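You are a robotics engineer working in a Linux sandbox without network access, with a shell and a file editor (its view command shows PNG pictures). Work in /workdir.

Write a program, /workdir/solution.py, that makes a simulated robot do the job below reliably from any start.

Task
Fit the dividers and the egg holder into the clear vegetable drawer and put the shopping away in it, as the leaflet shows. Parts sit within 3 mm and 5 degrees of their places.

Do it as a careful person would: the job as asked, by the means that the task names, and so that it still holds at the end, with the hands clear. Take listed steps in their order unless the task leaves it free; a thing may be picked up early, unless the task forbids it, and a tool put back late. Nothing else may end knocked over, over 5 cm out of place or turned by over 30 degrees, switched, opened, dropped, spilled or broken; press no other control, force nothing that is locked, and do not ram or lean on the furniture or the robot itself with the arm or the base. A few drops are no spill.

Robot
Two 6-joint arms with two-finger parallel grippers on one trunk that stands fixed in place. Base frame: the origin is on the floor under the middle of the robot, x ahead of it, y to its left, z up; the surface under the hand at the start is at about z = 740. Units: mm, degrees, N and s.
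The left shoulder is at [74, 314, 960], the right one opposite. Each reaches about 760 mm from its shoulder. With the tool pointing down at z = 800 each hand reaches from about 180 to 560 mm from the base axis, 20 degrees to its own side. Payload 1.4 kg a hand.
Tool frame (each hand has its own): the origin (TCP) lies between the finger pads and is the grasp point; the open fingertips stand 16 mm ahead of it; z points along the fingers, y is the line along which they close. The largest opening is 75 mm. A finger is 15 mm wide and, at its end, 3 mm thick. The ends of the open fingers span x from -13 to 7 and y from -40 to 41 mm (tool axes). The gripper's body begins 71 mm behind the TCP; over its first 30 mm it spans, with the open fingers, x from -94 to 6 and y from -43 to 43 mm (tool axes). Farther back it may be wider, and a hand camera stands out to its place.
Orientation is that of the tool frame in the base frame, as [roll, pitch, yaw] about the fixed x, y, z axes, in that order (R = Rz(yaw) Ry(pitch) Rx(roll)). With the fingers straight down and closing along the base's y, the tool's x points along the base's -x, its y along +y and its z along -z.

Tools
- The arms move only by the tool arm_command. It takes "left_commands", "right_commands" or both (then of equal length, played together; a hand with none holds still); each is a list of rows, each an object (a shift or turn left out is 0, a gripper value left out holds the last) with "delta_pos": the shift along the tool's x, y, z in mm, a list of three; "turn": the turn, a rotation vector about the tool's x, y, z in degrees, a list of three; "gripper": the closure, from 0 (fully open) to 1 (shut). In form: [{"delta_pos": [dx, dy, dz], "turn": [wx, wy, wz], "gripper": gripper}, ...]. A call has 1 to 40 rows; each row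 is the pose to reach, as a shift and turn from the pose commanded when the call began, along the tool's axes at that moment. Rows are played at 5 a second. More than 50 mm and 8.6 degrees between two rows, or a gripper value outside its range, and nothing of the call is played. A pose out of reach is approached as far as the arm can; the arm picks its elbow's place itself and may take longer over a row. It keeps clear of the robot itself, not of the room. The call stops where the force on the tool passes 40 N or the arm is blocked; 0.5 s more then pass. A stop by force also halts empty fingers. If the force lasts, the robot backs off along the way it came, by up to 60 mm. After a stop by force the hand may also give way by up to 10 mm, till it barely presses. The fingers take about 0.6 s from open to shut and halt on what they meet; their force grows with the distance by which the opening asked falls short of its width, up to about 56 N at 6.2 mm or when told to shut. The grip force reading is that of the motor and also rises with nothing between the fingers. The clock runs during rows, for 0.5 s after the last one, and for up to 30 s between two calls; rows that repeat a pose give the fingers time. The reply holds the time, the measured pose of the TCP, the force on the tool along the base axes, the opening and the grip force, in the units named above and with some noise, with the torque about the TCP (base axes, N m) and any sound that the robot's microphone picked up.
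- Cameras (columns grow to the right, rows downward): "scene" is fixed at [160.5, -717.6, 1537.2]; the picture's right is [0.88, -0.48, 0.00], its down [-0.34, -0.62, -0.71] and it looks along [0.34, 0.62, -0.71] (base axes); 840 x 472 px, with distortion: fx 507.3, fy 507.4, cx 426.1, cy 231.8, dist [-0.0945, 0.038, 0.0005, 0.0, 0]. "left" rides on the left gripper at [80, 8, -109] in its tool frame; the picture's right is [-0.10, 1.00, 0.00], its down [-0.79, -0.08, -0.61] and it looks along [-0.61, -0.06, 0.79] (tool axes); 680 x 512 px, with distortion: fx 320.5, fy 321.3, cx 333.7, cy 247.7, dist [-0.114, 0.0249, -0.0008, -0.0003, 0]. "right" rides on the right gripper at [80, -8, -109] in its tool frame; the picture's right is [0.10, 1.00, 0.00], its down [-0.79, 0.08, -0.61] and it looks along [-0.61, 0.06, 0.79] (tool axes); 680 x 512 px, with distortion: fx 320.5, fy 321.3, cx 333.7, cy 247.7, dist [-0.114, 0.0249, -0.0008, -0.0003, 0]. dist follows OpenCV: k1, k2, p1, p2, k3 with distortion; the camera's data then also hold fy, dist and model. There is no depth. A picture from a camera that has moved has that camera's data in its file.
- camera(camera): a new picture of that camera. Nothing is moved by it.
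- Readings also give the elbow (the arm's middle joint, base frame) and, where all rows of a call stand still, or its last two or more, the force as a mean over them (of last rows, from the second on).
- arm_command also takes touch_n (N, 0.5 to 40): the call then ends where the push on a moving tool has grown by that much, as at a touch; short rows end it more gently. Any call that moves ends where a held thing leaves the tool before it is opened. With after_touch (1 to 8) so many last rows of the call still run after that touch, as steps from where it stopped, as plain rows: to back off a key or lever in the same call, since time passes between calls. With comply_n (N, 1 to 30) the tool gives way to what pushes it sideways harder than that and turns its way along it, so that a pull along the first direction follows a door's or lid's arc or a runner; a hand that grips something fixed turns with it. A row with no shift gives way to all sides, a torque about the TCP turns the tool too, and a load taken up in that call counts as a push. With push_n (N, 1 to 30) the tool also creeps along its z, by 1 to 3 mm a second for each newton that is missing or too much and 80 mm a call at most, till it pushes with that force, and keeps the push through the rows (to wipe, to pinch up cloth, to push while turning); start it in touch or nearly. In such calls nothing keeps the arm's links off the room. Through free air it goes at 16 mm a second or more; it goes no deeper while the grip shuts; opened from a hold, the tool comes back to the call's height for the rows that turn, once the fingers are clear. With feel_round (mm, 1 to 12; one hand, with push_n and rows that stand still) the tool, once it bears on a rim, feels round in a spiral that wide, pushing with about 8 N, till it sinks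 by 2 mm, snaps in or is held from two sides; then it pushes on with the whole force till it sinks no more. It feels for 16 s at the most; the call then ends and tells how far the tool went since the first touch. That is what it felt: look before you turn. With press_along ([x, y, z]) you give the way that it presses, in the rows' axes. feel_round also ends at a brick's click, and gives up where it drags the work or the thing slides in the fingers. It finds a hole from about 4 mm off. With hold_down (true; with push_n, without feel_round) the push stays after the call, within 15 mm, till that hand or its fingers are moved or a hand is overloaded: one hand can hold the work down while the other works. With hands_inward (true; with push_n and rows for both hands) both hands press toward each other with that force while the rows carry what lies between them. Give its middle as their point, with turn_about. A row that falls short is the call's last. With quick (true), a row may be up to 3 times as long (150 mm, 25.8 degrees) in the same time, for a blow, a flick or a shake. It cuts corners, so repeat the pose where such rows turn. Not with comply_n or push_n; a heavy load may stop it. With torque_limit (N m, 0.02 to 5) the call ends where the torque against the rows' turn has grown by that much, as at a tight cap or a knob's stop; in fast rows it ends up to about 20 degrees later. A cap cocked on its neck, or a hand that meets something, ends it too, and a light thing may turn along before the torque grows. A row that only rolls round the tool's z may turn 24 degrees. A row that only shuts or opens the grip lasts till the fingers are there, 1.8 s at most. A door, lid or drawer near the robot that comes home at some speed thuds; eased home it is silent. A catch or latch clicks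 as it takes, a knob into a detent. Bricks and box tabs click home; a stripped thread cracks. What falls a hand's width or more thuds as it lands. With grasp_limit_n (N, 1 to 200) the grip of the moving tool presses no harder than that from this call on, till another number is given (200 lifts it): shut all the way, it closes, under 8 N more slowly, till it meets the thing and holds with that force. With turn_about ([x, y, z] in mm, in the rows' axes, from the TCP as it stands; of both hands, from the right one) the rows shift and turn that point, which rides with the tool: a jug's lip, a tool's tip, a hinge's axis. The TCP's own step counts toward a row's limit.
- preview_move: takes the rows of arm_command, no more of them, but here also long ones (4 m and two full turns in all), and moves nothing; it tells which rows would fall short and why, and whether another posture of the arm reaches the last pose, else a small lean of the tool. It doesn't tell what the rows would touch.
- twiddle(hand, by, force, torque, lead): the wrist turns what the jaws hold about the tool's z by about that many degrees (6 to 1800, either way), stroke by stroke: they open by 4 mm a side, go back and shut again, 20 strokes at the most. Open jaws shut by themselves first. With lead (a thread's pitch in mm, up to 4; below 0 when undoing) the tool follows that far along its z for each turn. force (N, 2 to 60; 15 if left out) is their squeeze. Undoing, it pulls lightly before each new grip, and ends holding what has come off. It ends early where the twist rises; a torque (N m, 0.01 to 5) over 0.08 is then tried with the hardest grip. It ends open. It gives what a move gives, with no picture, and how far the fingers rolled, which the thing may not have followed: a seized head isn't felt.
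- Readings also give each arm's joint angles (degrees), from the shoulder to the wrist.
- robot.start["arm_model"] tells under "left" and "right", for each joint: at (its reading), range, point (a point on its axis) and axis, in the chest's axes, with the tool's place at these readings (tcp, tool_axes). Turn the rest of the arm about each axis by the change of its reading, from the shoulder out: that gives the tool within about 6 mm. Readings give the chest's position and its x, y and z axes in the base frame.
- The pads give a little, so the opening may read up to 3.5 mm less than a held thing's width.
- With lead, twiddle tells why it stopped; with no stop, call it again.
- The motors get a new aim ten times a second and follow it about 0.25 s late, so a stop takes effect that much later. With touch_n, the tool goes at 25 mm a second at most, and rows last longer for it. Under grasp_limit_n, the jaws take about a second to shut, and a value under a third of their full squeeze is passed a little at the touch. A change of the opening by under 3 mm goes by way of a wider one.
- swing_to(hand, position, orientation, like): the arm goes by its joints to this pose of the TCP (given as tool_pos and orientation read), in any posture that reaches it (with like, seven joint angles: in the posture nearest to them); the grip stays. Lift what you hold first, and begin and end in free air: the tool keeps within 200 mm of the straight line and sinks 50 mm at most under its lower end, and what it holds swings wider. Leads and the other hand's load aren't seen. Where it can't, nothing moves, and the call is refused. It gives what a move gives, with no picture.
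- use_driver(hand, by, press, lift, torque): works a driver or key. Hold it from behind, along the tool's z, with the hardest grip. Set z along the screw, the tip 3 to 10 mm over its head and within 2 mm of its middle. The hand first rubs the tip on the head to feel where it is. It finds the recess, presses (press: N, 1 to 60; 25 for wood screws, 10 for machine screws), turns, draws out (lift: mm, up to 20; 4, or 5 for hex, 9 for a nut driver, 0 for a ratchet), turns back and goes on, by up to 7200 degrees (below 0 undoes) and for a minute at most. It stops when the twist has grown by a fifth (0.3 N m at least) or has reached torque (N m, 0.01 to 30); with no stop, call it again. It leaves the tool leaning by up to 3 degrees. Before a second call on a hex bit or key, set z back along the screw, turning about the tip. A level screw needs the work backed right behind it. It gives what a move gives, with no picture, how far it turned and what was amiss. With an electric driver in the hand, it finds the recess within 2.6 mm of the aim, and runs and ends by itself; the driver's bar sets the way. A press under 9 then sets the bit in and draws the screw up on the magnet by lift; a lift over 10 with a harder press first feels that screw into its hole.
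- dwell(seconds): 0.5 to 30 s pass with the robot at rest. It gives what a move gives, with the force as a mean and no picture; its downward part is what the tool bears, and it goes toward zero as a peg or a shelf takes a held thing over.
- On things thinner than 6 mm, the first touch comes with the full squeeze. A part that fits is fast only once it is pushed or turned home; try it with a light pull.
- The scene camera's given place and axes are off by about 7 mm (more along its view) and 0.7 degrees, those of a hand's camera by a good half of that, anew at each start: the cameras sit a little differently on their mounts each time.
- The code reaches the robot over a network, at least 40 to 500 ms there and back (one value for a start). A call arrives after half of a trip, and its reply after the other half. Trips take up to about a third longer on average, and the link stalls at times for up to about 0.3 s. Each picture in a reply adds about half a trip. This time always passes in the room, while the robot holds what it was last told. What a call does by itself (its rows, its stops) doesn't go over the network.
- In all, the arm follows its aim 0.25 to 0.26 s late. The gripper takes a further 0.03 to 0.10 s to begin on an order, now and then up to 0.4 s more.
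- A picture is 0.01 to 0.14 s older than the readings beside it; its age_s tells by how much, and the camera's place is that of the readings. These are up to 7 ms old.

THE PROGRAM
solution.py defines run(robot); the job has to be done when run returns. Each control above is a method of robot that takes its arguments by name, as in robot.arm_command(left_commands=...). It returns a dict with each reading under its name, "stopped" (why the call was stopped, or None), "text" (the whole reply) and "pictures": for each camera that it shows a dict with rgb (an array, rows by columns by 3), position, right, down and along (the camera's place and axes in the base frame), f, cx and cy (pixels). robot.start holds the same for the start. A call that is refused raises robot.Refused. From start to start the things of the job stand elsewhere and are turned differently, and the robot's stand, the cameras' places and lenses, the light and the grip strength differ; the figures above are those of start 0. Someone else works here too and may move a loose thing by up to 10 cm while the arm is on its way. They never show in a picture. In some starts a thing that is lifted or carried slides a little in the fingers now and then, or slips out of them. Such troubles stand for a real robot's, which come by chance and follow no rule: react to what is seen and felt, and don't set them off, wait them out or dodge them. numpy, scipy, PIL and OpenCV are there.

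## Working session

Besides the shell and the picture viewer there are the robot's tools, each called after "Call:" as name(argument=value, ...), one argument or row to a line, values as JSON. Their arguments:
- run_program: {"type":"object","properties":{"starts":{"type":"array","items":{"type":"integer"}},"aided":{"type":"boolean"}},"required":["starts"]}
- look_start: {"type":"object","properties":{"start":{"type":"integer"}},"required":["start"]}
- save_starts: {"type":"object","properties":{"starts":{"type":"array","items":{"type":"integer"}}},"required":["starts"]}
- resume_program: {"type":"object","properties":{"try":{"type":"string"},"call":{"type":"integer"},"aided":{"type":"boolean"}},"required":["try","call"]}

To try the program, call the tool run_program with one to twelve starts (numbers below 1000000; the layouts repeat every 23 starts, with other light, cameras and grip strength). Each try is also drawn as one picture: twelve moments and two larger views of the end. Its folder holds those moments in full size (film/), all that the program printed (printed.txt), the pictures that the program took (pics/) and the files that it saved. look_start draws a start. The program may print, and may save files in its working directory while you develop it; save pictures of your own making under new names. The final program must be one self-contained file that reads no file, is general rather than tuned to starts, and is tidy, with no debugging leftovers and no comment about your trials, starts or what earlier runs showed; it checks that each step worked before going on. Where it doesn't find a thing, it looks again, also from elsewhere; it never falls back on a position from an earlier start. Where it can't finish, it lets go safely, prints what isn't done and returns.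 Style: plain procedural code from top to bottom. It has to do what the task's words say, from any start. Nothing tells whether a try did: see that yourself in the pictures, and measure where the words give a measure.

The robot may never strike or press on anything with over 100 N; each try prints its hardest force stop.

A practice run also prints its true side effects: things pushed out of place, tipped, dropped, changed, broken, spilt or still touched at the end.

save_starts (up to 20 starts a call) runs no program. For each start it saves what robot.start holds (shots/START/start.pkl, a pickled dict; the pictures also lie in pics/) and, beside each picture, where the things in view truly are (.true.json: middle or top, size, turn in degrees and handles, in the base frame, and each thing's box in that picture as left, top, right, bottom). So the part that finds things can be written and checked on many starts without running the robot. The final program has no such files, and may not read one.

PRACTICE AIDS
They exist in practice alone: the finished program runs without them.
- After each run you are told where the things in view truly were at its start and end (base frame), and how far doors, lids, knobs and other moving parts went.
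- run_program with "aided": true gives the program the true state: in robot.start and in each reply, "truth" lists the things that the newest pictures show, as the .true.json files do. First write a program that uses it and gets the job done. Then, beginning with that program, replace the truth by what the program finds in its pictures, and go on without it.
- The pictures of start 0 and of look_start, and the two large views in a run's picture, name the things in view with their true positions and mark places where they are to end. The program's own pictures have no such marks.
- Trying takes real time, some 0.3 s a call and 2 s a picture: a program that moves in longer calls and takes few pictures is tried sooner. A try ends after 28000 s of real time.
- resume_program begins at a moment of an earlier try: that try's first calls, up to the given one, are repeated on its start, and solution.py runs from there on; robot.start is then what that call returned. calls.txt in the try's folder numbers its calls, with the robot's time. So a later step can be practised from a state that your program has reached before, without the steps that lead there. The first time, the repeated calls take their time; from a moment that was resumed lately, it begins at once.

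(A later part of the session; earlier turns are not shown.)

View /workdir/view/scene_a.png

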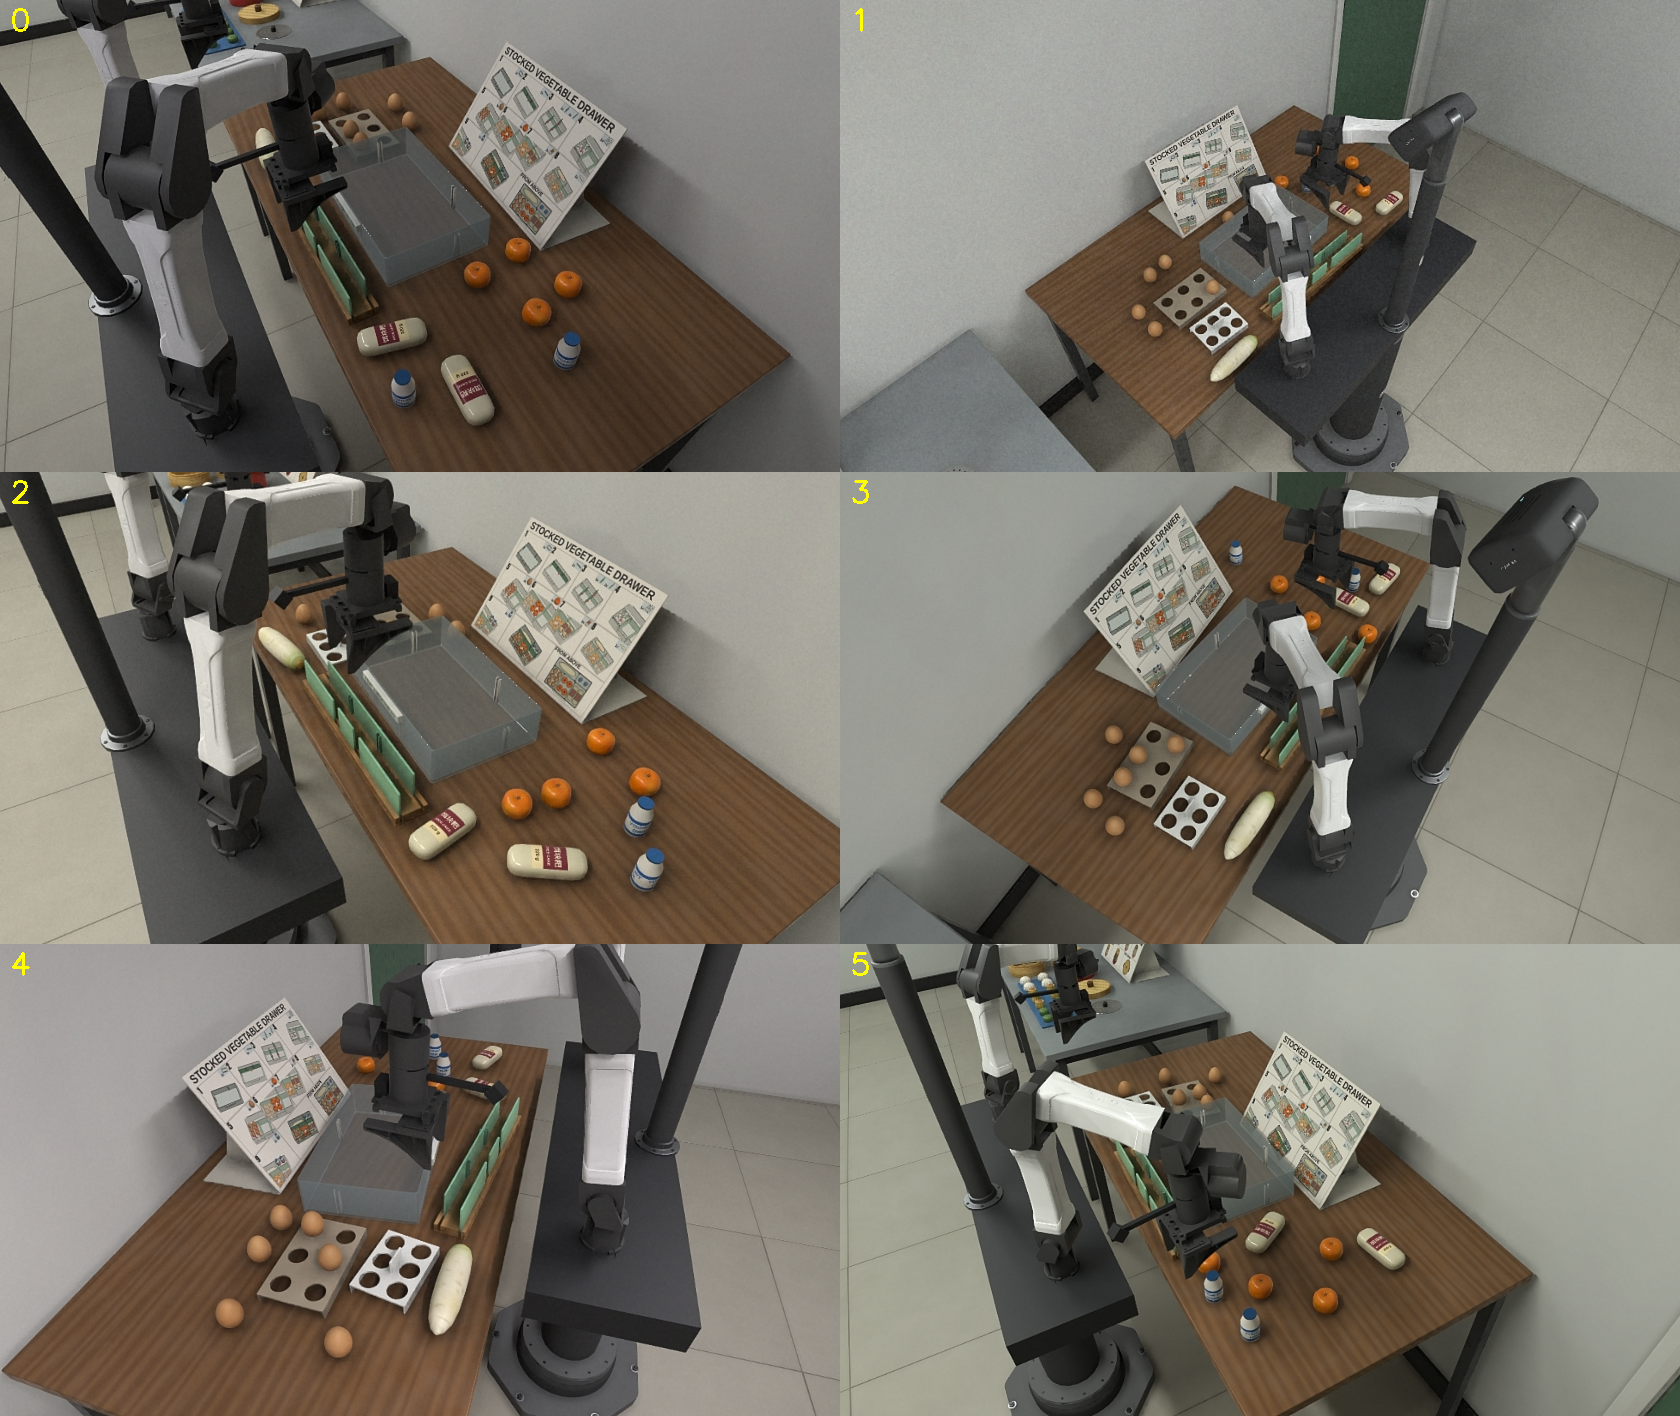

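View /workdir/view/scene_b.png

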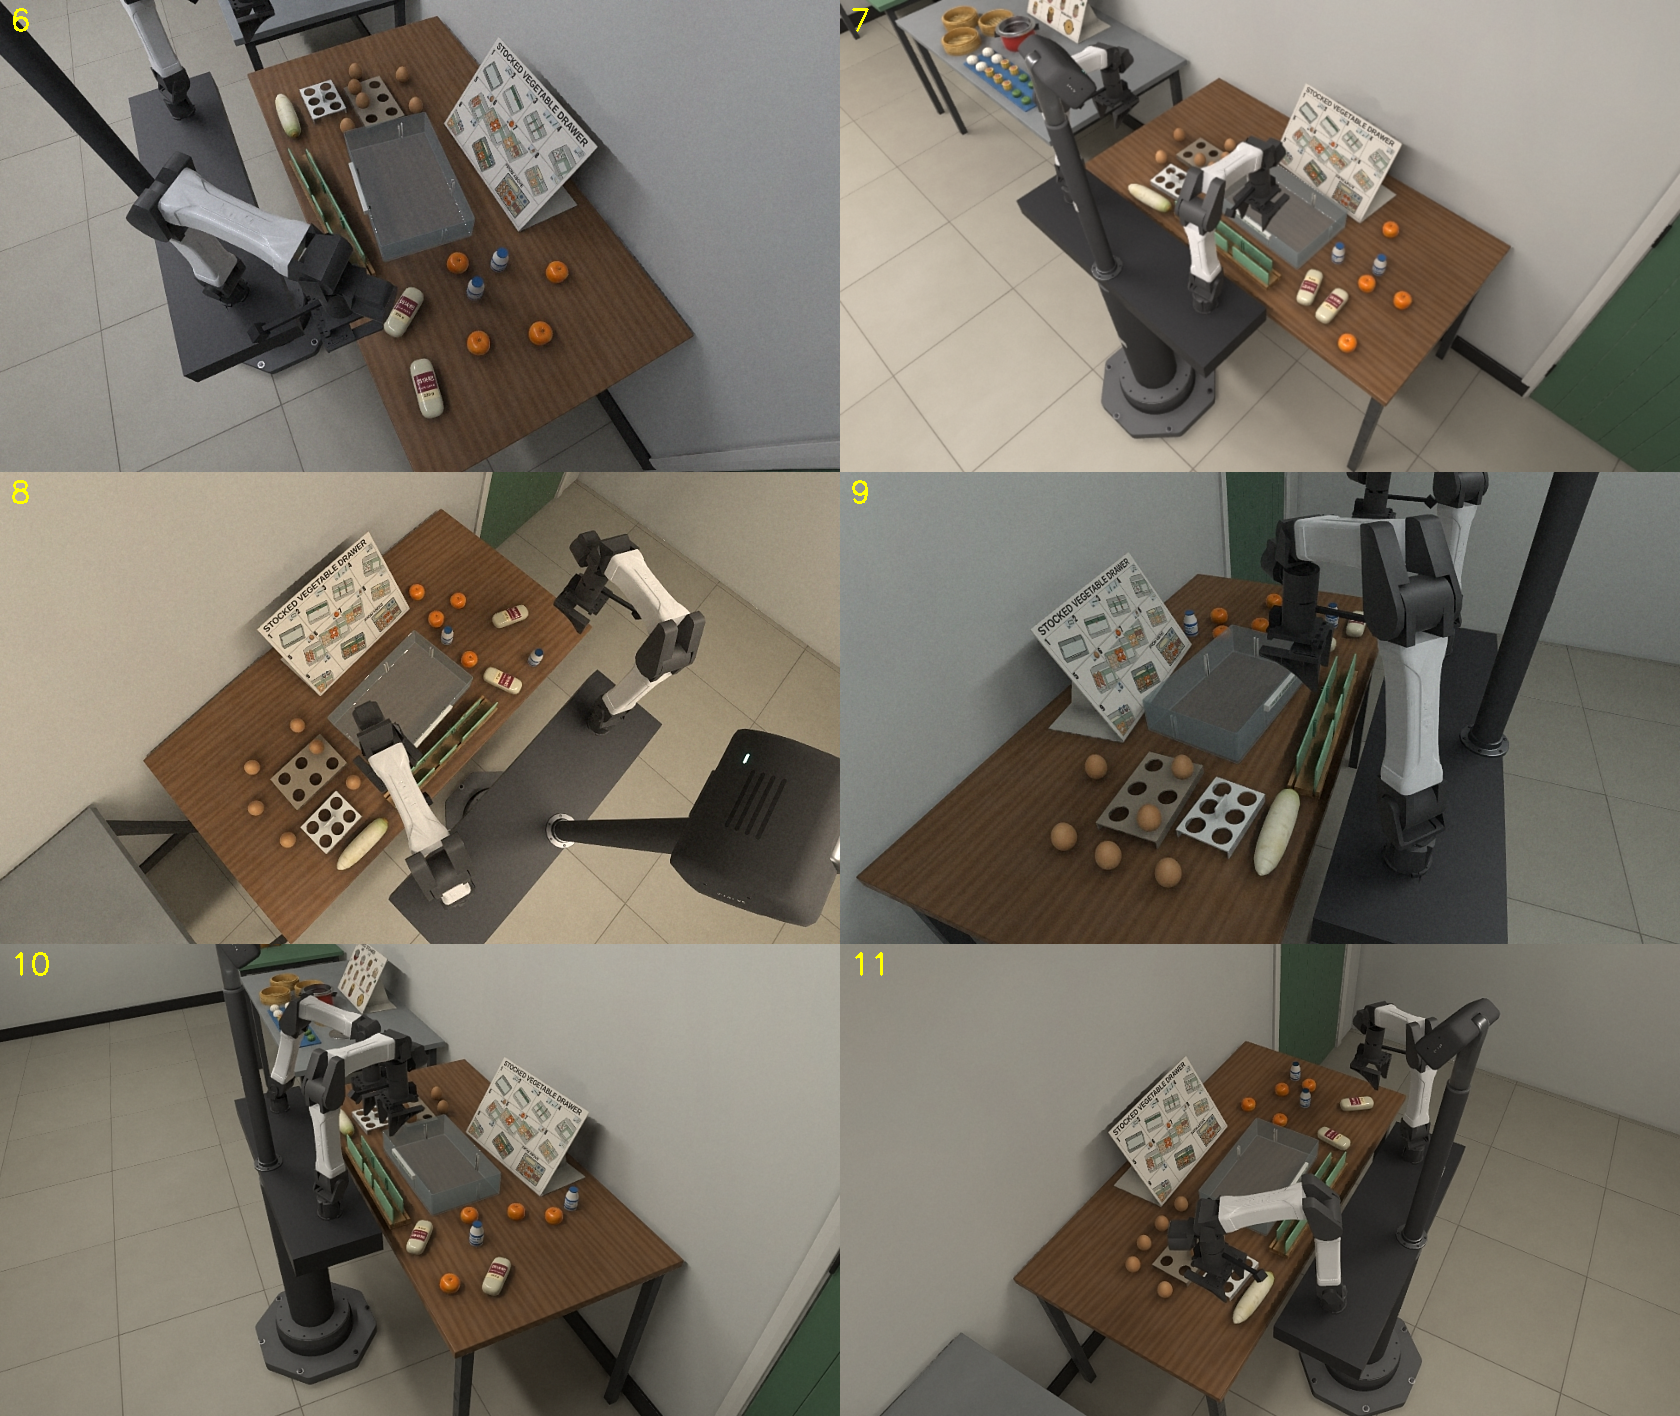

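```bash
cd /workdir; cat > dev/base0.py <<'E'
import numpy as np, cv2, pickle
from scipy.spatial.transform import Rotation as Rot
def rpy(a): return Rot.from_euler('xyz',a,degrees=True).as_matrix()
DOWN=np.diag([-1.,1,-1])
def Rz(a): return rpy([0,0,a])
def Ry(a): return rpy([0,a,0])
def Rx(a): return rpy([a,0,0])
CMD={}
LAST={}
def init(robot):
    LAST.update(robot.start)
    for h in ('left','right'):
        CMD[h]=(np.array(robot.start[h+'_tool_pos']),rpy(robot.start[h+'_orientation']))
def meas(h): return np.array(LAST[h+'_tool_pos']),rpy(LAST[h+'_orientation'])
def go(robot,h,p,R,grip=None,step=40,**kw):
    p0,R0=CMD[h]; p=np.array(p,float)
    d=R0.T@(p-p0); w=Rot.from_matrix(R0.T@R).as_rotvec(degrees=True)
    n=int(max(1,np.ceil(np.linalg.norm(d)/step),np.ceil(np.linalg.norm(w)/8)))
    rows=[dict(delta_pos=(d*k/n).tolist(),turn=(w*k/n).tolist()) for k in range(1,n+1)]
    rows.append(dict(rows[-1]))
    if grip is not None:
        for r in rows: r['gripper']=grip
    r=robot.arm_command(**{h+'_commands':rows},**kw)
    LAST.update(r); CMD[h]=(p,R)
    m=meas(h)
    print(h,'cmd',p.round(1),'err',(m[0]-p).round(1),Rot.from_matrix(m[1]@R.T).as_rotvec(degrees=True).round(1),r['stopped'],'t',r['time_s'],list(r.get('pictures',{})))
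    return r
E
cat dev/base0.py > solution.py; cat >> solution.py <<'E'
def run(robot):
    init(robot)
    print(robot.start.get('truth'))
    r=go(robot,'right',[400,-70,1050],DOWN)
    print(r['text'])
    print(r.keys())
    r=robot.camera(camera='right'); print(r.keys(), r['text'])
    r=go(robot,'right',[560,20,1000],Ry(-30)@DOWN)
    robot.camera(camera='right')
    r=go(robot,'right',[650,0,960],Ry(-35)@DOWN)
    robot.camera(camera='right')
    r=go(robot,'right',[650,100,960],Ry(-35)@DOWN)
    robot.camera(camera='right')
    r=go(robot,'right',[680,-30,900],Ry(-45)@DOWN)
    robot.camera(camera='right')
    r=go(robot,'right',[680,100,900],Ry(-45)@DOWN)
    robot.camera(camera='right')
    r=go(robot,'right',[480,60,1000],DOWN)
    robot.camera(camera='right')
    r=go(robot,'right',[480,60,900],DOWN)
    robot.camera(camera='right')
    robot.camera(camera='scene')
E
```

```text
(no output)
```

Call:
run_program(
  starts=[0],
  aided=true,
)

```text
start 0: the program ran to its end; ended at 14 s after 17 calls; force stops 0; side effects: none; picture: runs/004_start0/film.png
truly, at the start (base frame, mm): vegetable drawer middle [522.0, 68.0, 782.0], turned -90.0 degrees; long divider middle [355.0, 47.0, 780.0], turned -89.0 degrees; cross divider middle [311.0, 181.0, 780.0], turned -89.0 degrees; cross divider middle [314.0, -89.0, 780.0], turned -89.0 degrees; short divider middle [313.0, 46.0, 780.0], turned -89.0 degrees; egg holder middle [443.0, 421.0, 765.0], turned 0.0 degrees; brown egg middle [546.0, 316.0, 779.0], turned -90.0 degrees; brown egg middle [545.0, 382.0, 779.0], turned -90.0 degrees; brown egg middle [589.0, 547.0, 768.0], turned 158.0 degrees; brown egg middle [708.0, 357.0, 768.0], turned 96.0 degrees; brown egg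 middle [717.0, 465.0, 768.0], turned -116.0 degrees; brown egg middle [511.0, 534.0, 768.0], turned -73.0 degrees; mandarin middle [682.0, -177.0, 760.0], turned -107.0 degrees; mandarin middle [713.0, -300.0, 760.0], turned -121.0 degrees; mandarin middle [571.0, -192.0, 760.0], turned 54.0 degrees; mandarin middle [617.0, -324.0, 760.0], turned 144.0 degrees
truly, at the end (base frame, mm): vegetable drawer middle [522.0, 68.0, 782.0], turned -90.0 degrees; long divider middle [355.0, 47.0, 780.0], turned -89.0 degrees; cross divider middle [311.0, 181.0, 780.0], turned -89.0 degrees; cross divider middle [314.0, -89.0, 780.0], turned -89.0 degrees; short divider middle [313.0, 46.0, 780.0], turned -89.0 degrees; egg holder middle [443.0, 421.0, 765.0], turned 0.0 degrees; brown egg middle [546.0, 316.0, 779.0], turned -90.0 degrees; brown egg middle [545.0, 382.0, 779.0], turned -90.0 degrees; brown egg middle [589.0, 547.0, 768.0], turned 158.0 degrees; brown egg middle [708.0, 357.0, 768.0], turned 96.0 degrees; brown egg middle [717.0, 465.0, 768.0], turned -116.0 degrees; brown egg middle [511.0, 534.0, 768.0], turned -73.0 degrees; mandarin middle [682.0, -177.0, 760.0], turned -107.0 degrees; mandarin middle [713.0, -300.0, 760.0], turned -121.0 degrees; mandarin middle [571.0, -192.0, 760.0], turned 54.0 degrees; mandarin middle [617.0, -324.0, 760.0], turned 144.0 degrees
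, 'size': [53.0, 52.0, 40.0], 'yaw': -121.0, 'tilt': 0, 'foot_top_z': [740.0, 780.0]}, {'name': 'mandarin', 'centre': [571.0, -192.0, 760.0], 'size': [53.0, 52.0, 40.0], 'yaw': 54.0, 'tilt': 0, 'foot_top_z': [740.0, 780.0]}, {'name': 'mandarin', 'centre': [617.0, -324.0, 760.0], 'size': [53.0, 52.0, 40.0], 'yaw': 144.0, 'tilt': 0, 'foot_top_z': [740.0, 780.0]}]
right cmd [ 400.  -70. 1050.] err [-75.5  -0.7 -42.1] [ 0.  -0.4  0.2] None t 1.2 []
time_s: 1.2
left_tool_pos: [222.1, 502.6, 1021.2]
left_orientation: [179.2, -0.2, -179.9]
left_ft_force: [-0.2, -0.5, -0.1]
left_torque: [-0.01, 0.0, 0.0]
left_grip_width: 75.0
left_grasp_force: 0.1
left_joint angles: [-44.1, 4.0, 0.0, 91.1, 84.6, 90.7, -44.0]
left_elbow: [87.1, 327.2, 1222.8]
right_tool_pos: [324.5, -70.7, 1007.9]
right_orientation: [-180.0, 0.4, -179.8]
right_ft_force: [-3.4, -2.9, -2.9]
right_torque: [-0.02, -0.07, -0.03]
right_grip_width: 75.0
right_grasp_force: 0.1
right_joint angles: [36.7, 26.2, 0.0, 65.8, 87.7, 90.2, 36.6]
right_elbow: [169.0, -218.1, 1197.1]
right hand out of reach, approached as far as the arm can: row 2 (row 2: joint 4 at its end (1 is at the shoulder); short by 8.0 mm and 0.0 degrees)
right joints allow a turn about the tool's z of: [80.0, -10.0]
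chest position: [0.1, -0.0, 960.0]
chest axes: [[1.0, 0.0, 0.0], [0.0, 1.0, 0.0], [0.0, 0.0, 1.0]]
dict_keys(['stopped', 'text', 'time_s', 'left_tool_pos', 'left_orientation', 'left_ft_force', 'left_torque', 'left_grip_width', 'left_grasp_force', 'left_joint angles', 'left_elbow', 'right_tool_pos', 'right_orientation', 'right_ft_force', 'right_torque', 'right_grip_width', 'right_grasp_force', 'right_joint angles', 'right_elbow', 'right hand out of reach, approached as far as the arm can', "right joints allow a turn about the tool's z of", 'chest position', 'chest axes', 'truth', 'pictures'])
dict_keys(['stopped', 'text', 'taken', 'truth', 'pictures']) taken
right cmd [ 560.   20. 1000.] err [-75.9  -2.7 -40.2] [ 0.3  0.3 -0.3] None t 3.3 []
right cmd [650.   0. 960.] err [-90.3   0.6 -35.9] [-0.1  0.9  0. ] None t 4.8 []
right cmd [650. 100. 960.] err [-83.  -93.3 -28.7] [ 1.2 -1.4  0.2] None t 5.8 []
right cmd [680. -30. 900.] err [-85.5 -92.4 -39. ] [ 0.2 -0.2 -0.3] None t 7.8 []
right cmd [680. 100. 900.] err [-88.  -93.8 -36.4] [ 0.4 -0.2  0.4] None t 9.8 []
right cmd [ 480.   60. 1000.] err [-77.4 -95.6 -45. ] [ 0.3 -2.4  0.5] None t 11.8 []
right cmd [480.  60. 900.] err [-74.7 -92.5 -39. ] [ 0.6 -2.7  0. ] None t 13.5 []
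```

```bash
cd /workdir; ls -R runs/004_start0 | head -80; cat runs/004_start0/calls.txt | cut -c1-200
```

```text
runs/004_start0:
calls.txt
film
film.png
pics
printed.txt
solution.py

runs/004_start0/film:
00_0s.png
01_0s.png
02_6s.png
03_6s.png
04_6s.png
05_12s.png
06_12s.png
07_14s.png
08_14s.png
09_14s.png
10_14s.png
11_14s.png

runs/004_start0/pics:
000_left.json
000_left.png
000_right.json
000_right.png
000_scene.json
000_scene.png
002_right.json
002_right.png
004_right.json
004_right.png
006_right.json
006_right.png
009_right.json
009_right.png
011_right.json
011_right.png
013_right.json
013_right.png
016_right.json
016_right.png
018_right.json
018_right.png
019_scene.json
019_scene.png
1 1.2 s arm_command
2 1.4 s camera
3 3.3 s arm_command
4 3.4 s camera
5 4.8 s arm_command
6 4.9 s camera
7 5.8 s arm_command
8 6.0 s camera
9 7.8 s arm_command
10 7.9 s camera
11 9.8 s arm_command
12 9.9 s camera
13 11.8 s arm_command
14 12.0 s camera
15 13.5 s arm_command
16 13.7 s camera
17 13.9 s camera
```

View /workdir/runs/004_start0/film.png

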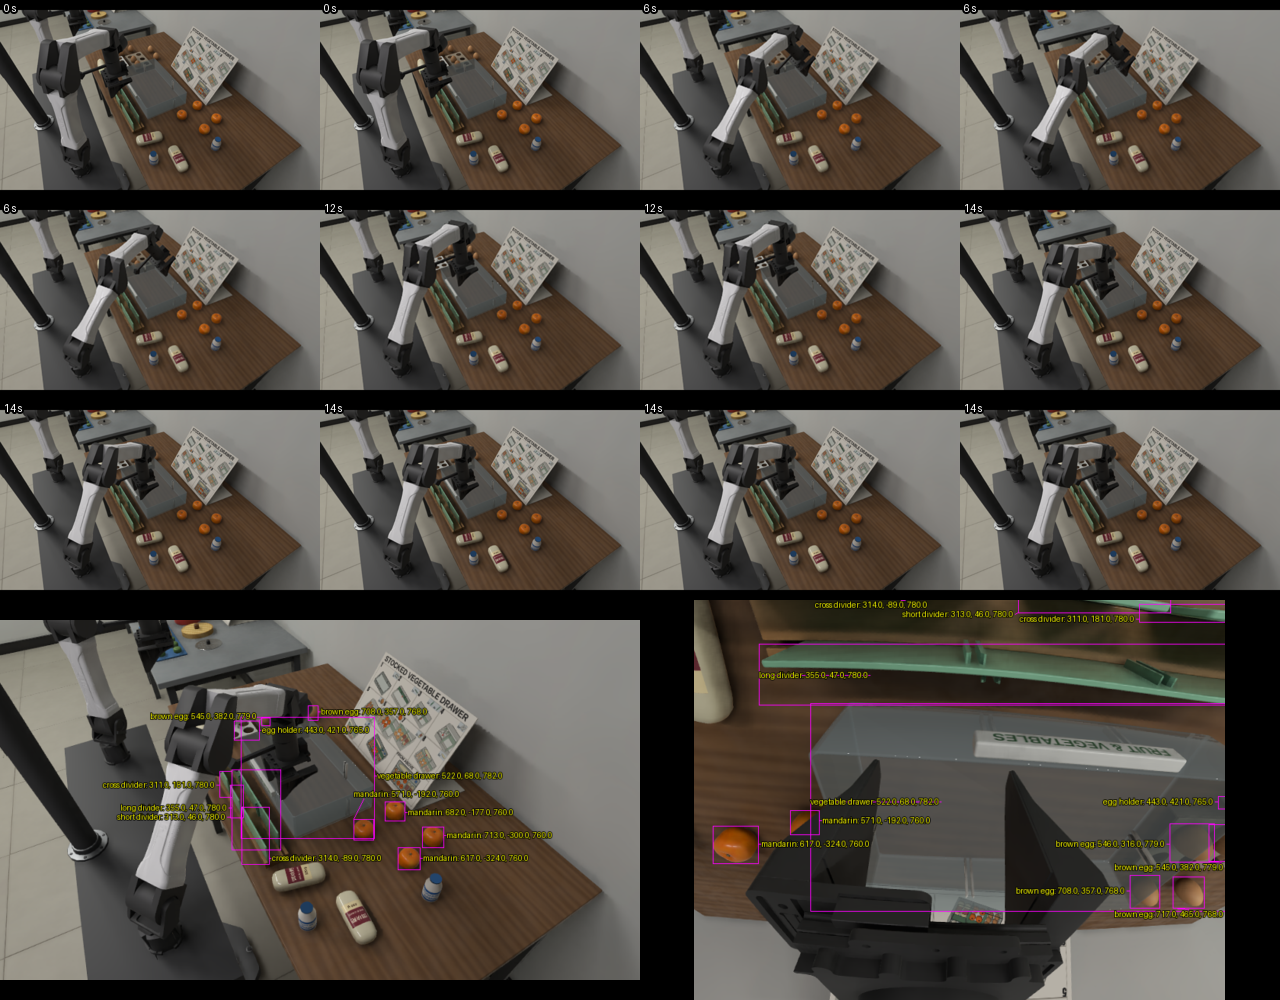

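```bash
cd /workdir; cat > dev/kin.py <<'E'
import pickle,numpy as np
from scipy.spatial.transform import Rotation as Rot
for i in (0,1,5):
  s=pickle.load(open(f'shots/{i}/start.pkl','rb'))
  for h in ('left','right'):
    m=s['arm_model'][h]
    idx=[0,1,3,4,5,6]
    P=np.array(m['point'])[idx];A=np.array(m['axis'])[idx];q=np.array(m['at'])[idx]
    tcp=np.array(m['tcp']);T=np.array(m['tool_axes']).T
    # go to reference q=[0,0,90,90,90,0]
    ref=np.array([0,0,90,90,90,0.])
    for k in range(6):
        R=Rot.from_rotvec(A[k]/np.linalg.norm(A[k])*(ref[k]-q[k]),degrees=True).as_matrix()
        P[k+1:]=(P[k+1:]-P[k])@R.T+P[k]; A[k+1:]=A[k+1:]@R.T; tcp=R@(tcp-P[k])+P[k]; T=R@T
    np.set_printoptions(suppress=True,precision=2,linewidth=200)
    print(i,h,m['range']);print(np.hstack([P,A]),tcp,T.ravel())
E
python3 dev/kin.py | head -32; python3 -c "
import cv2,numpy as np
a=[cv2.imread(f'runs/004_start0/pics/{n}_right.png')[::-1,::-1] for n in ('006','013')]
cv2.imwrite('view/a.png',np.hstack(a))"
```

```text
0 left [[-148.0, 173.0], [-88.0, 118.0], [0.0, 0.0], [2.0, 175.0], [-88.0, 88.0], [2.0, 178.0], [-118.0, 118.0]]
[[ 60.   300.   -40.9    0.     0.    -1.  ]
 [ 80.01 299.95   0.     0.     1.     0.  ]
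 [ 80.   300.02 264.03   0.     1.     0.  ]
 [324.96 299.96 324.02   0.     1.     0.  ]
 [364.5  300.01 249.96   1.    -0.    -0.  ]
 [324.95 299.98 214.72   0.    -0.     1.  ]] [281.   300.    83.65] [-1.  0. -0.  0.  1.  0.  0. -0. -1.]
0 right [[-148.0, 173.0], [-88.0, 118.0], [0.0, 0.0], [2.0, 175.0], [-88.0, 88.0], [2.0, 178.0], [-118.0, 118.0]]
[[  60.   -300.    -40.9     0.      0.      1.  ]
 [  79.95 -299.95   -0.     -0.      1.      0.  ]
 [  79.97 -299.95  264.04   -0.      1.     -0.  ]
 [ 325.   -299.95  324.02   -0.      1.     -0.  ]
 [ 364.45 -300.    250.02   -1.     -0.     -0.  ]
 [ 325.02 -300.01  214.72   -0.     -0.     -1.  ]] [ 281.   -300.02   83.66] [-1.  0. -0.  0.  1. -0.  0.  0. -1.]
1 left [[-148.0, 173.0], [-88.0, 118.0], [0.0, 0.0], [2.0, 175.0], [-88.0, 88.0], [2.0, 178.0], [-118.0, 118.0]]
[[ 60.   300.   -40.9    0.     0.    -1.  ]
 [ 80.   299.98   0.     0.     1.     0.  ]
 [ 80.   299.92 263.96   0.     1.    -0.  ]
 [324.98 300.01 324.01   0.     1.    -0.  ]
 [364.54 299.99 249.97   1.    -0.     0.  ]
 [324.97 300.02 214.71  -0.    -0.     1.  ]] [281.01 299.97  83.73] [-1.  0.  0.  0.  1.  0.  0.  0. -1.]
1 right [[-148.0, 173.0], [-88.0, 118.0], [0.0, 0.0], [2.0, 175.0], [-88.0, 88.0], [2.0, 178.0], [-118.0, 118.0]]
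[[  60.   -300.    -40.9     0.      0.      1.  ]
 [  79.99 -300.      0.      0.      1.      0.  ]
 [  79.93 -299.98  264.      0.      1.      0.  ]
 [ 324.96 -300.02  323.98    0.      1.      0.  ]
 [ 364.49 -300.02  249.98   -1.      0.     -0.  ]
 [ 324.98 -300.06  214.68   -0.      0.     -1.  ]] [ 280.99 -299.97   83.71] [-1.  0. -0.  0.  1.  0.  0.  0. -1.]
5 left [[-148.0, 173.0], [-88.0, 118.0], [0.0, 0.0], [2.0, 175.0], [-88.0, 88.0], [2.0, 178.0], [-118.0, 118.0]]
[[ 60.   300.   -40.9    0.     0.    -1.  ]
 [ 79.95 299.98   0.     0.     1.     0.  ]
 [ 80.05 299.98 264.04   0.     1.     0.  ]
```

View /workdir/view/a.png

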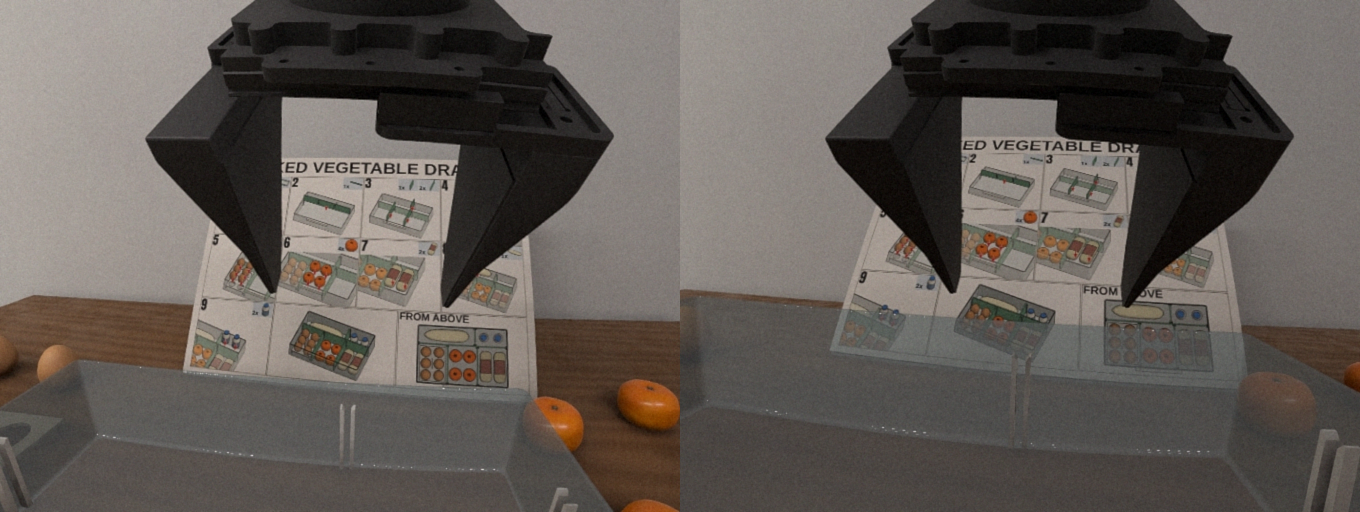

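```bash
cd /workdir; cat > dev/base0.py <<'E'
import numpy as np, cv2, pickle
from scipy.spatial.transform import Rotation as Rot
np.set_printoptions(suppress=True,precision=1,linewidth=200)
def rpy(a): return Rot.from_euler('xyz',a,degrees=True).as_matrix()
DOWN=np.diag([-1.,1,-1])
def Rz(a): return rpy([0,0,a])
def Ry(a): return rpy([0,a,0])
def Rx(a): return rpy([a,0,0])
SIDE={'left':1,'right':-1}
LO=np.array([-148,-88,2,-88,2,-118.]);HI=np.array([173,118,175,88,178,118.])
def fk(h,q):
    s=SIDE[h]
    R=Rz(-s*q[0]); p=np.array([60,300.*s,960])+R@[20,0,0]
    R=R@Ry(q[1]); p=p+R@[0,0,264]
    R=R@Ry(q[2]-90); p=p+R@[245,0,60]
    R=R@Ry(q[3]-90); p=p+R@[0,0,-74]
    R=R@Rx(s*(q[4]-90))@Rz(s*q[5]); p=p+R@[-44,0,-166.3]
    return p,R@DOWN
def ik(h,p,T):
    s=SIDE[h]; R=T@DOWN
    w=np.array(p,float)-R@[-44,0,-166.3]-[60,300*s,960]
    a=np.degrees(np.arctan2(w[1],w[0]))
    pit,b,c=Rot.from_matrix(Rz(-a)@R).as_euler('YXZ',degrees=True)
    v=Rz(-a)@w-Ry(pit)@[0,0,-74]-[20,0,0]
    L1,L2=264,np.hypot(245,60); d=np.hypot(v[0],v[2])
    if d>L1+L2-0.5: return None
    e=np.degrees(np.arccos((d*d-L1*L1-L2*L2)/(2*L1*L2)))
    q2=np.degrees(np.arctan2(v[0],v[2])-np.arctan2(L2*np.sin(np.radians(e)),L1+L2*np.cos(np.radians(e))))
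    q3=e+np.degrees(np.arctan2(60,245))
    q=np.array([-s*a,q2,q3,pit-q2-q3+180,90+s*b,s*c])
    if (q<LO).any() or (q>HI).any(): return None
    return q
def ori(az,tilt,roll=0): return Rz(az)@Ry(-tilt)@Rz(roll)@DOWN
CMD={}
LAST={}
LOG=[]
def init(robot):
    LAST.update(robot.start)
    for h in ('left','right'):
        CMD[h]=(np.array(robot.start[h+'_tool_pos']),rpy(robot.start[h+'_orientation']))
def meas(h): return np.array(LAST[h+'_tool_pos']),rpy(LAST[h+'_orientation'])
def joints(h): return np.array(LAST[h+'_joint angles'])[[0,1,3,4,5,6]]
def report(h,r):
    m=meas(h); p,R=CMD[h]
    q=ik(h,p,R)
    print(h,'cmd',p,'err',(m[0]-p),Rot.from_matrix(m[1]@R.T).as_rotvec(degrees=True),'dq',None if q is None else joints(h)-q,'F',r[h+'_ft_force'],r['stopped'],'t',r['time_s'],[(k,r[k]) for k in r if 'reach' in k])
def go(robot,h,p,R,grip=None,step=40,hold=1,**kw):
    p0,R0=CMD[h]; p=np.array(p,float)
    d=R0.T@(p-p0); w=Rot.from_matrix(R0.T@R).as_rotvec(degrees=True)
    n=int(max(1,np.ceil(np.linalg.norm(d)/step),np.ceil(np.linalg.norm(w)/8)))
    rows=[dict(delta_pos=(d*k/n).tolist(),turn=(w*k/n).tolist()) for k in range(1,n+1)]
    rows+=[dict(rows[-1]) for _ in range(hold)]
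    if grip is not None:
        for r in rows: r['gripper']=grip
    r=robot.arm_command(**{h+'_commands':rows},**kw)
    LAST.update(r); CMD[h]=(p,R)
    report(h,r)
    return r
def swing(robot,h,p,R):
    if ik(h,p,R) is None:
        print('no ik',h,p); return None
    try: r=robot.swing_to(hand=h,position=list(map(float,p)),orientation=Rot.from_matrix(R).as_euler('xyz',degrees=True).tolist())
    except robot.Refused as e:
        print('refused',p,e); return None
    LAST.update(r); CMD[h]=(np.array(p,float),R); report(h,r); return r
def snap(robot,h):
    r=robot.camera(camera=h)
    LOG.append(dict(cam=h,pic=r['pictures'][h],truth=r.get('truth'),state={k:v for k,v in LAST.items() if k not in('pictures','truth','text','arm_model')},cmd=dict(CMD)))
    return r['pictures'][h]
def save(): pickle.dump(LOG,open('log.pkl','wb'))
E
cat dev/base0.py > solution.py; cat >> solution.py <<'E'
def run(robot):
    init(robot)
    print(robot.preview_move(right_commands=[dict(delta_pos=[0,0,10])]))
    for h,p,R in VIEWS:
        if h=='scene': snap(robot,h); continue
        if swing(robot,h,p,R): snap(robot,h)
    save()
VIEWS=[('right',[640,-40,1050],ori(20,50)),('right',[660,-20,1040],ori(15,70)),('right',[660,60,1040],ori(15,70)),('right',[660,0,1000],ori(15,60)),('right',[660,-40,960],ori(15,60)),('right',[640,60,960],ori(15,60)),
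('right',[520,-40,940],ori(20,10)),('right',[520,-60,900],ori(20,5)),('right',[420,-60,930],ori(0,0)),('right',[420,-60,930],ori(30,0,60)),('right',[400,-350,950],ori(0,0)),('right',[500,-350,950],ori(0,20)),('scene',0,0),
('left',[640,150,1040],ori(-15,70)),('left',[640,130,970],ori(-15,60)),('left',[520,150,940],ori(-20,10)),('left',[420,150,930],ori(0,0)),('left',[420,150,930],ori(-30,0,-60)),('left',[420,420,930],ori(0,0)),('left',[420,420,860],ori(0,10)),('left',[500,420,950],ori(0,20)),('scene',0,0)]
E
python3 -c "
exec(open('solution.py').read())
s=pickle.load(open('shots/0/start.pkl','rb'));LAST.update(s)
for h in SIDE: print(fk(h,joints(h))[0],meas(h)[0],ik(h,*meas(h)),joints(h))
for v in VIEWS:
    if v[0]!='scene': print(v[:2],ik(*v))
"
```

```text
[ 222.2  502.5 1021.3] [ 222.2  502.5 1021.2] [-44.1   4.   91.1  84.6  90.6 -44. ] [-44.1   4.   91.1  84.6  90.7 -44. ]
[264.4 -70.5 973.4] [264.3 -70.6 973.6] [42.8 14.3 89.8 75.7 90.1 42.6] [42.8 14.4 89.8 75.7 90.1 42.6]
('right', [640, -40, 1050]) None
('right', [660, -20, 1040]) [ 27.7  43.7  57.1   9.7 101.9   4.4]
('right', [660, 60, 1040]) None
('right', [660, 0, 1000]) [ 29.1  57.5  33.2  30.1 102.2   7.2]
('right', [660, -40, 960]) [25.3 48.6 58.8 13.  99.   5.2]
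('right', [640, 60, 960]) [ 35.4  62.8  32.   26.9 107.6  10.5]
('right', [520, -40, 940]) None
('right', [520, -60, 900]) None
('right', [420, -60, 930]) [30.7 49.5 45.5 85.1 90.  30.7]
('right', [420, -60, 930]) [ 38.3  45.2  53.   81.8  90.  -51.7]
('right', [400, -350, 950]) [-7.4 25.8 79.6 74.6 90.  -7.4]
('right', [500, -350, 950]) [-6.7 29.5 74.  56.6 87.7 -6.3]
('left', [640, 150, 1040]) [14.3 26.6 84.6 -1.2 89.4 -0.2]
('left', [640, 130, 970]) [16.7 34.8 80.   5.2 91.4  0.8]
('left', [520, 150, 940]) None
('left', [420, 150, 930]) [20.4 37.  67.  76.1 90.  20.4]
('left', [420, 150, 930]) [ 28.3  31.3  75.9  72.8  90.  -61.7]
('left', [420, 420, 930]) [-16.5  34.4  71.   74.6  90.  -16.5]
('left', [420, 420, 860]) [-17.8  28.2  96.1  46.2  87.  -17.5]
('left', [500, 420, 950]) [-15.8  33.2  68.2  59.3  84.7 -14.9]
```

```bash
cd /workdir; sed -i "s/('right',\[640,-40,1050\],ori(20,50))/('right',[600,-80,1050],ori(20,50))/; s/('right',\[660,60,1040\],ori(15,70))/('right',[650,20,1020],ori(20,70))/; s/('right',\[520,-40,940\],ori(20,10))/('right',[520,-40,940],ori(20,25))/; s/('right',\[520,-60,900\],ori(20,5))/('right',[520,-60,890],ori(20,20))/; s/('left',\[520,150,940\],ori(-20,10))/('left',[520,150,940],ori(-20,20))/" solution.py
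```

```text
(no output)
```

Call:
run_program(
  starts=[0],
  aided=true,
)

```text
start 0: the program ran to its end; ended at 28 s after 43 calls; force stops 0; side effects: none; picture: runs/005_start0/film.png
truly, at the start (base frame, mm): vegetable drawer middle [522.0, 68.0, 782.0], turned -90.0 degrees; long divider middle [355.0, 47.0, 780.0], turned -89.0 degrees; cross divider middle [311.0, 181.0, 780.0], turned -89.0 degrees; cross divider middle [314.0, -89.0, 780.0], turned -89.0 degrees; short divider middle [313.0, 46.0, 780.0], turned -89.0 degrees; egg holder middle [443.0, 421.0, 765.0], turned 0.0 degrees; brown egg middle [546.0, 316.0, 779.0], turned -90.0 degrees; brown egg middle [545.0, 382.0, 779.0], turned -90.0 degrees; brown egg middle [589.0, 547.0, 768.0], turned 158.0 degrees; brown egg middle [708.0, 357.0, 768.0], turned 96.0 degrees; brown egg middle [717.0, 465.0, 768.0], turned -116.0 degrees; brown egg middle [511.0, 534.0, 768.0], turned -73.0 degrees; mandarin middle [682.0, -177.0, 760.0], turned -107.0 degrees; mandarin middle [713.0, -300.0, 760.0], turned -121.0 degrees; mandarin middle [571.0, -192.0, 760.0], turned 54.0 degrees; mandarin middle [617.0, -324.0, 760.0], turned 144.0 degrees
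truly, at the end (base frame, mm): vegetable drawer middle [522.0, 68.0, 782.0], turned -90.0 degrees; long divider middle [355.0, 47.0, 780.0], turned -89.0 degrees; cross divider middle [314.0, -89.0, 780.0], turned -89.0 degrees; short divider middle [313.0, 46.0, 780.0], turned -89.0 degrees; egg holder middle [443.0, 421.0, 765.0], turned 0.0 degrees; brown egg middle [546.0, 316.0, 779.0], turned -90.0 degrees; brown egg middle [545.0, 382.0, 779.0], turned -90.0 degrees; brown egg middle [589.0, 547.0, 768.0], turned 158.0 degrees; brown egg middle [708.0, 357.0, 768.0], turned 96.0 degrees; brown egg middle [717.0, 465.0, 768.0], turned -116.0 degrees; brown egg middle [511.0, 534.0, 768.0], turned -73.0 degrees; mandarin middle [682.0, -177.0, 760.0], turned -107.0 degrees; mandarin middle [713.0, -300.0, 760.0], turned -121.0 degrees; mandarin middle [571.0, -192.0, 760.0], turned 54.0 degrees; mandarin middle [617.0, -324.0, 760.0], turned 144.0 degrees; small rice cake pack middle [360.0, -239.0, 758.0], turned 77.0 degrees
7] [-0.2  0.5  0.1] dq [-0.1 -0.1 -0.6  1.2 -0.2 -0.1] F [-2.2, -1.8, -1.0] None t 2.7 []
right cmd [ 650.   20. 1020.] err [-0.4 -1.9  3.8] [ 0.2 -0.2 -0.5] dq [-0.  -0.5  0.2  0.1  0.4  0.2] F [-4.3, -3.2, -0.8] None t 3.8 []
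right cmd [ 660.    0. 1000.] err [-0.4  3.3  6.8] [ 0.2 -0.9  0.8] dq [ 0.2 -0.6  0.3 -0.6 -0.5 -0.5] F [-3.2, -1.9, -0.8] None t 5.2 []
right cmd [660. -40. 960.] err [ 0.9  1.4 -4.9] [-0.2  0.3 -0.3] dq [ 0.2  0.9 -0.8  0.4  0.3  0.2] F [6.3, 2.1, 0.7] None t 6.5 []
right cmd [640.  60. 960.] err [-0.6  1.7  8.8] [ 0.4 -0.7  0.4] dq [ 0.1 -0.8  0.  -0.2 -0.2 -0.2] F [-1.1, -0.4, 0.5] None t 7.9 []
right cmd [520. -40. 940.] err [ 2.   0.5 -2. ] [ 0.  -0.1 -0.1] dq [-0.1  0.5 -0.4 -0.2  0.1 -0. ] F [6.8, 4.0, 2.7] None t 9.2 []
right cmd [520. -60. 890.] err [0.7 1.  5.1] [ 0.1 -0.3 -0.3] dq [ 0.  -0.1 -1.   0.7  0.1  0.3] F [3.7, 1.6, 0.0] None t 10.3 []
right cmd [420. -60. 930.] err [ 1.2 -3.  -6.2] [-0.7  0.7  0.1] dq [-0.3  0.9 -0.1  0.   0.2 -0.4] F [-0.5, -0.5, -1.6] None t 11.6 []
right cmd [420. -60. 930.] err [ 0.7 -0.9 -2.3] [-0.3  0.2 -0.5] dq [-0.2  0.6 -0.4  0.2  0.1  0.4] F [-0.3, 0.0, -0.5] None t 13.1 []
right cmd [ 400. -350.  950.] err [ 3.7 -0.6 -0.6] [-0.5 -0.4  0.9] dq [ 0.3  0.5 -0.6 -0.4  0.5 -0.7] F [2.8, -0.2, 0.7] None t 14.7 []
right cmd [ 500. -350.  950.] err [-2.3 -2.5  0.8] [-0.5  0.4 -0.2] dq [-0.2 -0.2  0.   0.5  0.5 -0.1] F [-4.9, -0.6, -1.2] None t 15.9 []
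left cmd [ 640.  150. 1040.] err [-2.7 -2.2  2.6] [ 0.3 -0.2 -0.4] dq [ 0.4 -0.5  0.2  0.3  0.1 -0.4] F [-1.4, -1.0, 0.6] None t 17.9 []
left cmd [640. 130. 970.] err [-1.1  1.7 -1.4] [-0.1  0.3 -0.2] dq [-0.2 -0.1  0.3  0.1 -0.3 -0. ] F [-5.5, 1.1, -1.0] None t 19.0 []
left cmd [520. 150. 940.] err [0.2 2.  0.7] [ 0.1 -0.1  0.3] dq [-0.2 -0.2  0.2 -0.2  0.2  0.2] F [-4.5, 1.1, -1.5] None t 20.4 []
left cmd [420. 150. 930.] err [ 2.   0.  -1.9] [-0.2 -0.1 -0.3] dq [-0.2  0.4 -0.2 -0.3 -0.2 -0.4] F [3.7, -1.5, 0.5] None t 21.7 []
left cmd [420. 150. 930.] err [ 1.1  1.1 -2. ] [0.1 0.1 0.3] dq [-0.2  0.4 -0.1 -0.1  0.   0.1] F [2.5, -0.9, 0.5] None t 23.2 []
left cmd [420. 420. 930.] err [1.1 1.3 0.7] [ 0.4 -0.4 -0.3] dq [ 0.  -0.1 -0.  -0.4  0.2 -0.4] F [1.4, 0.4, 0.4] None t 24.8 []
left cmd [420. 420. 860.] err [ 1.   0.  -0.7] [0.3 0.4 0.1] dq [ 0.2  0.5 -0.6  0.4  0.3  0.2] F [6.2, 1.2, -0.3] None t 26.2 []
left cmd [500. 420. 950.] err [-1.6  1.7  0.3] [ 0.4 -0.1  0. ] dq [-0.1 -0.5  0.8 -0.5  0.2 -0.2] F [-4.2, -1.0, -1.4] None t 27.6 []
```

```bash
cd /workdir; head -c 1200 runs/005_start0/printed.txt; echo; ls runs/005_start0; cat > dev/show.py <<'E'
import sys,pickle,cv2,numpy as np
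L=pickle.load(open(sys.argv[1]+'/log.pkl','rb'))
idx=[int(a) for a in sys.argv[2].split(',')]
sc=float(sys.argv[3]) if len(sys.argv)>3 else 1
cols=int(sys.argv[4]) if len(sys.argv)>4 else 2
ims=[]
for i in idx:
    im=L[i]['pic']['rgb'][:,:,::-1]
    if L[i]['cam']!='scene': im=im[::-1,::-1]
    else: im=cv2.copyMakeBorder(cv2.resize(im,(680,382)),0,130,0,0,0)
    im=cv2.resize(np.ascontiguousarray(im),None,fx=sc,fy=sc,interpolation=cv2.INTER_CUBIC if sc>1 else cv2.INTER_AREA)
    im=(255*(im/255.)**0.75).astype(np.uint8)
    cv2.putText(im,str(i),(5,25),0,0.8,(0,255,255),2); ims.append(im)
while len(ims)%cols: ims.append(ims[0]*0)
cv2.imwrite('/workdir/view/a.png',np.vstack([np.hstack(ims[k:k+cols]) for k in range(0,len(ims),cols)]))
E
python3 dev/show.py runs/005_start0 1,2,4,13
```

```text
{'stopped': None, 'text': 'every row is in reach', 'every row is in reach': '', 'truth': [{'name': 'vegetable drawer', 'centre': [522.0, 68.0, 782.0], 'size': [380.0, 252.0, 85.0], 'yaw': -90.0, 'tilt': 0, 'foot_top_z': [740.0, 825.0]}, {'name': 'long divider', 'centre': [355.0, 47.0, 780.0], 'size': [370.0, 16.0, 70.0], 'yaw': -89.0, 'tilt': 0, 'foot_top_z': [745.0, 815.0]}, {'name': 'cross divider', 'centre': [311.0, 181.0, 780.0], 'size': [153.0, 4.0, 70.0], 'yaw': -89.0, 'tilt': 0, 'foot_top_z': [745.0, 815.0]}, {'name': 'cross divider', 'centre': [314.0, -89.0, 780.0], 'size': [153.0, 4.0, 70.0], 'yaw': -89.0, 'tilt': 0, 'foot_top_z': [745.0, 815.0]}, {'name': 'short divider', 'centre': [313.0, 46.0, 780.0], 'size': [69.0, 4.0, 70.0], 'yaw': -89.0, 'tilt': 0, 'foot_top_z': [745.0, 815.0]}, {'name': 'egg holder', 'centre': [443.0, 421.0, 765.0], 'size': [106.0, 142.0, 50.0], 'yaw': 0.0, 'tilt': 0, 'foot_top_z': [740.0, 790.0]}, {'name': 'brown egg', 'centre': [546.0, 316.0, 779.0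], 'size': [43.0, 43.0, 55.0], 'yaw': -90.0, 'tilt': 0, 'foot_top_z': [751.0, 806.0]}, {'name': 'brown egg', 'centre': [545.0, 382.0, 779.0], 'size': [43.0, 43.0, 55.0], 'yaw': -90.0, 'tilt': 0, 'foot_t
calls.txt
film
film.png
log.pkl
pics
printed.txt
solution.py
```

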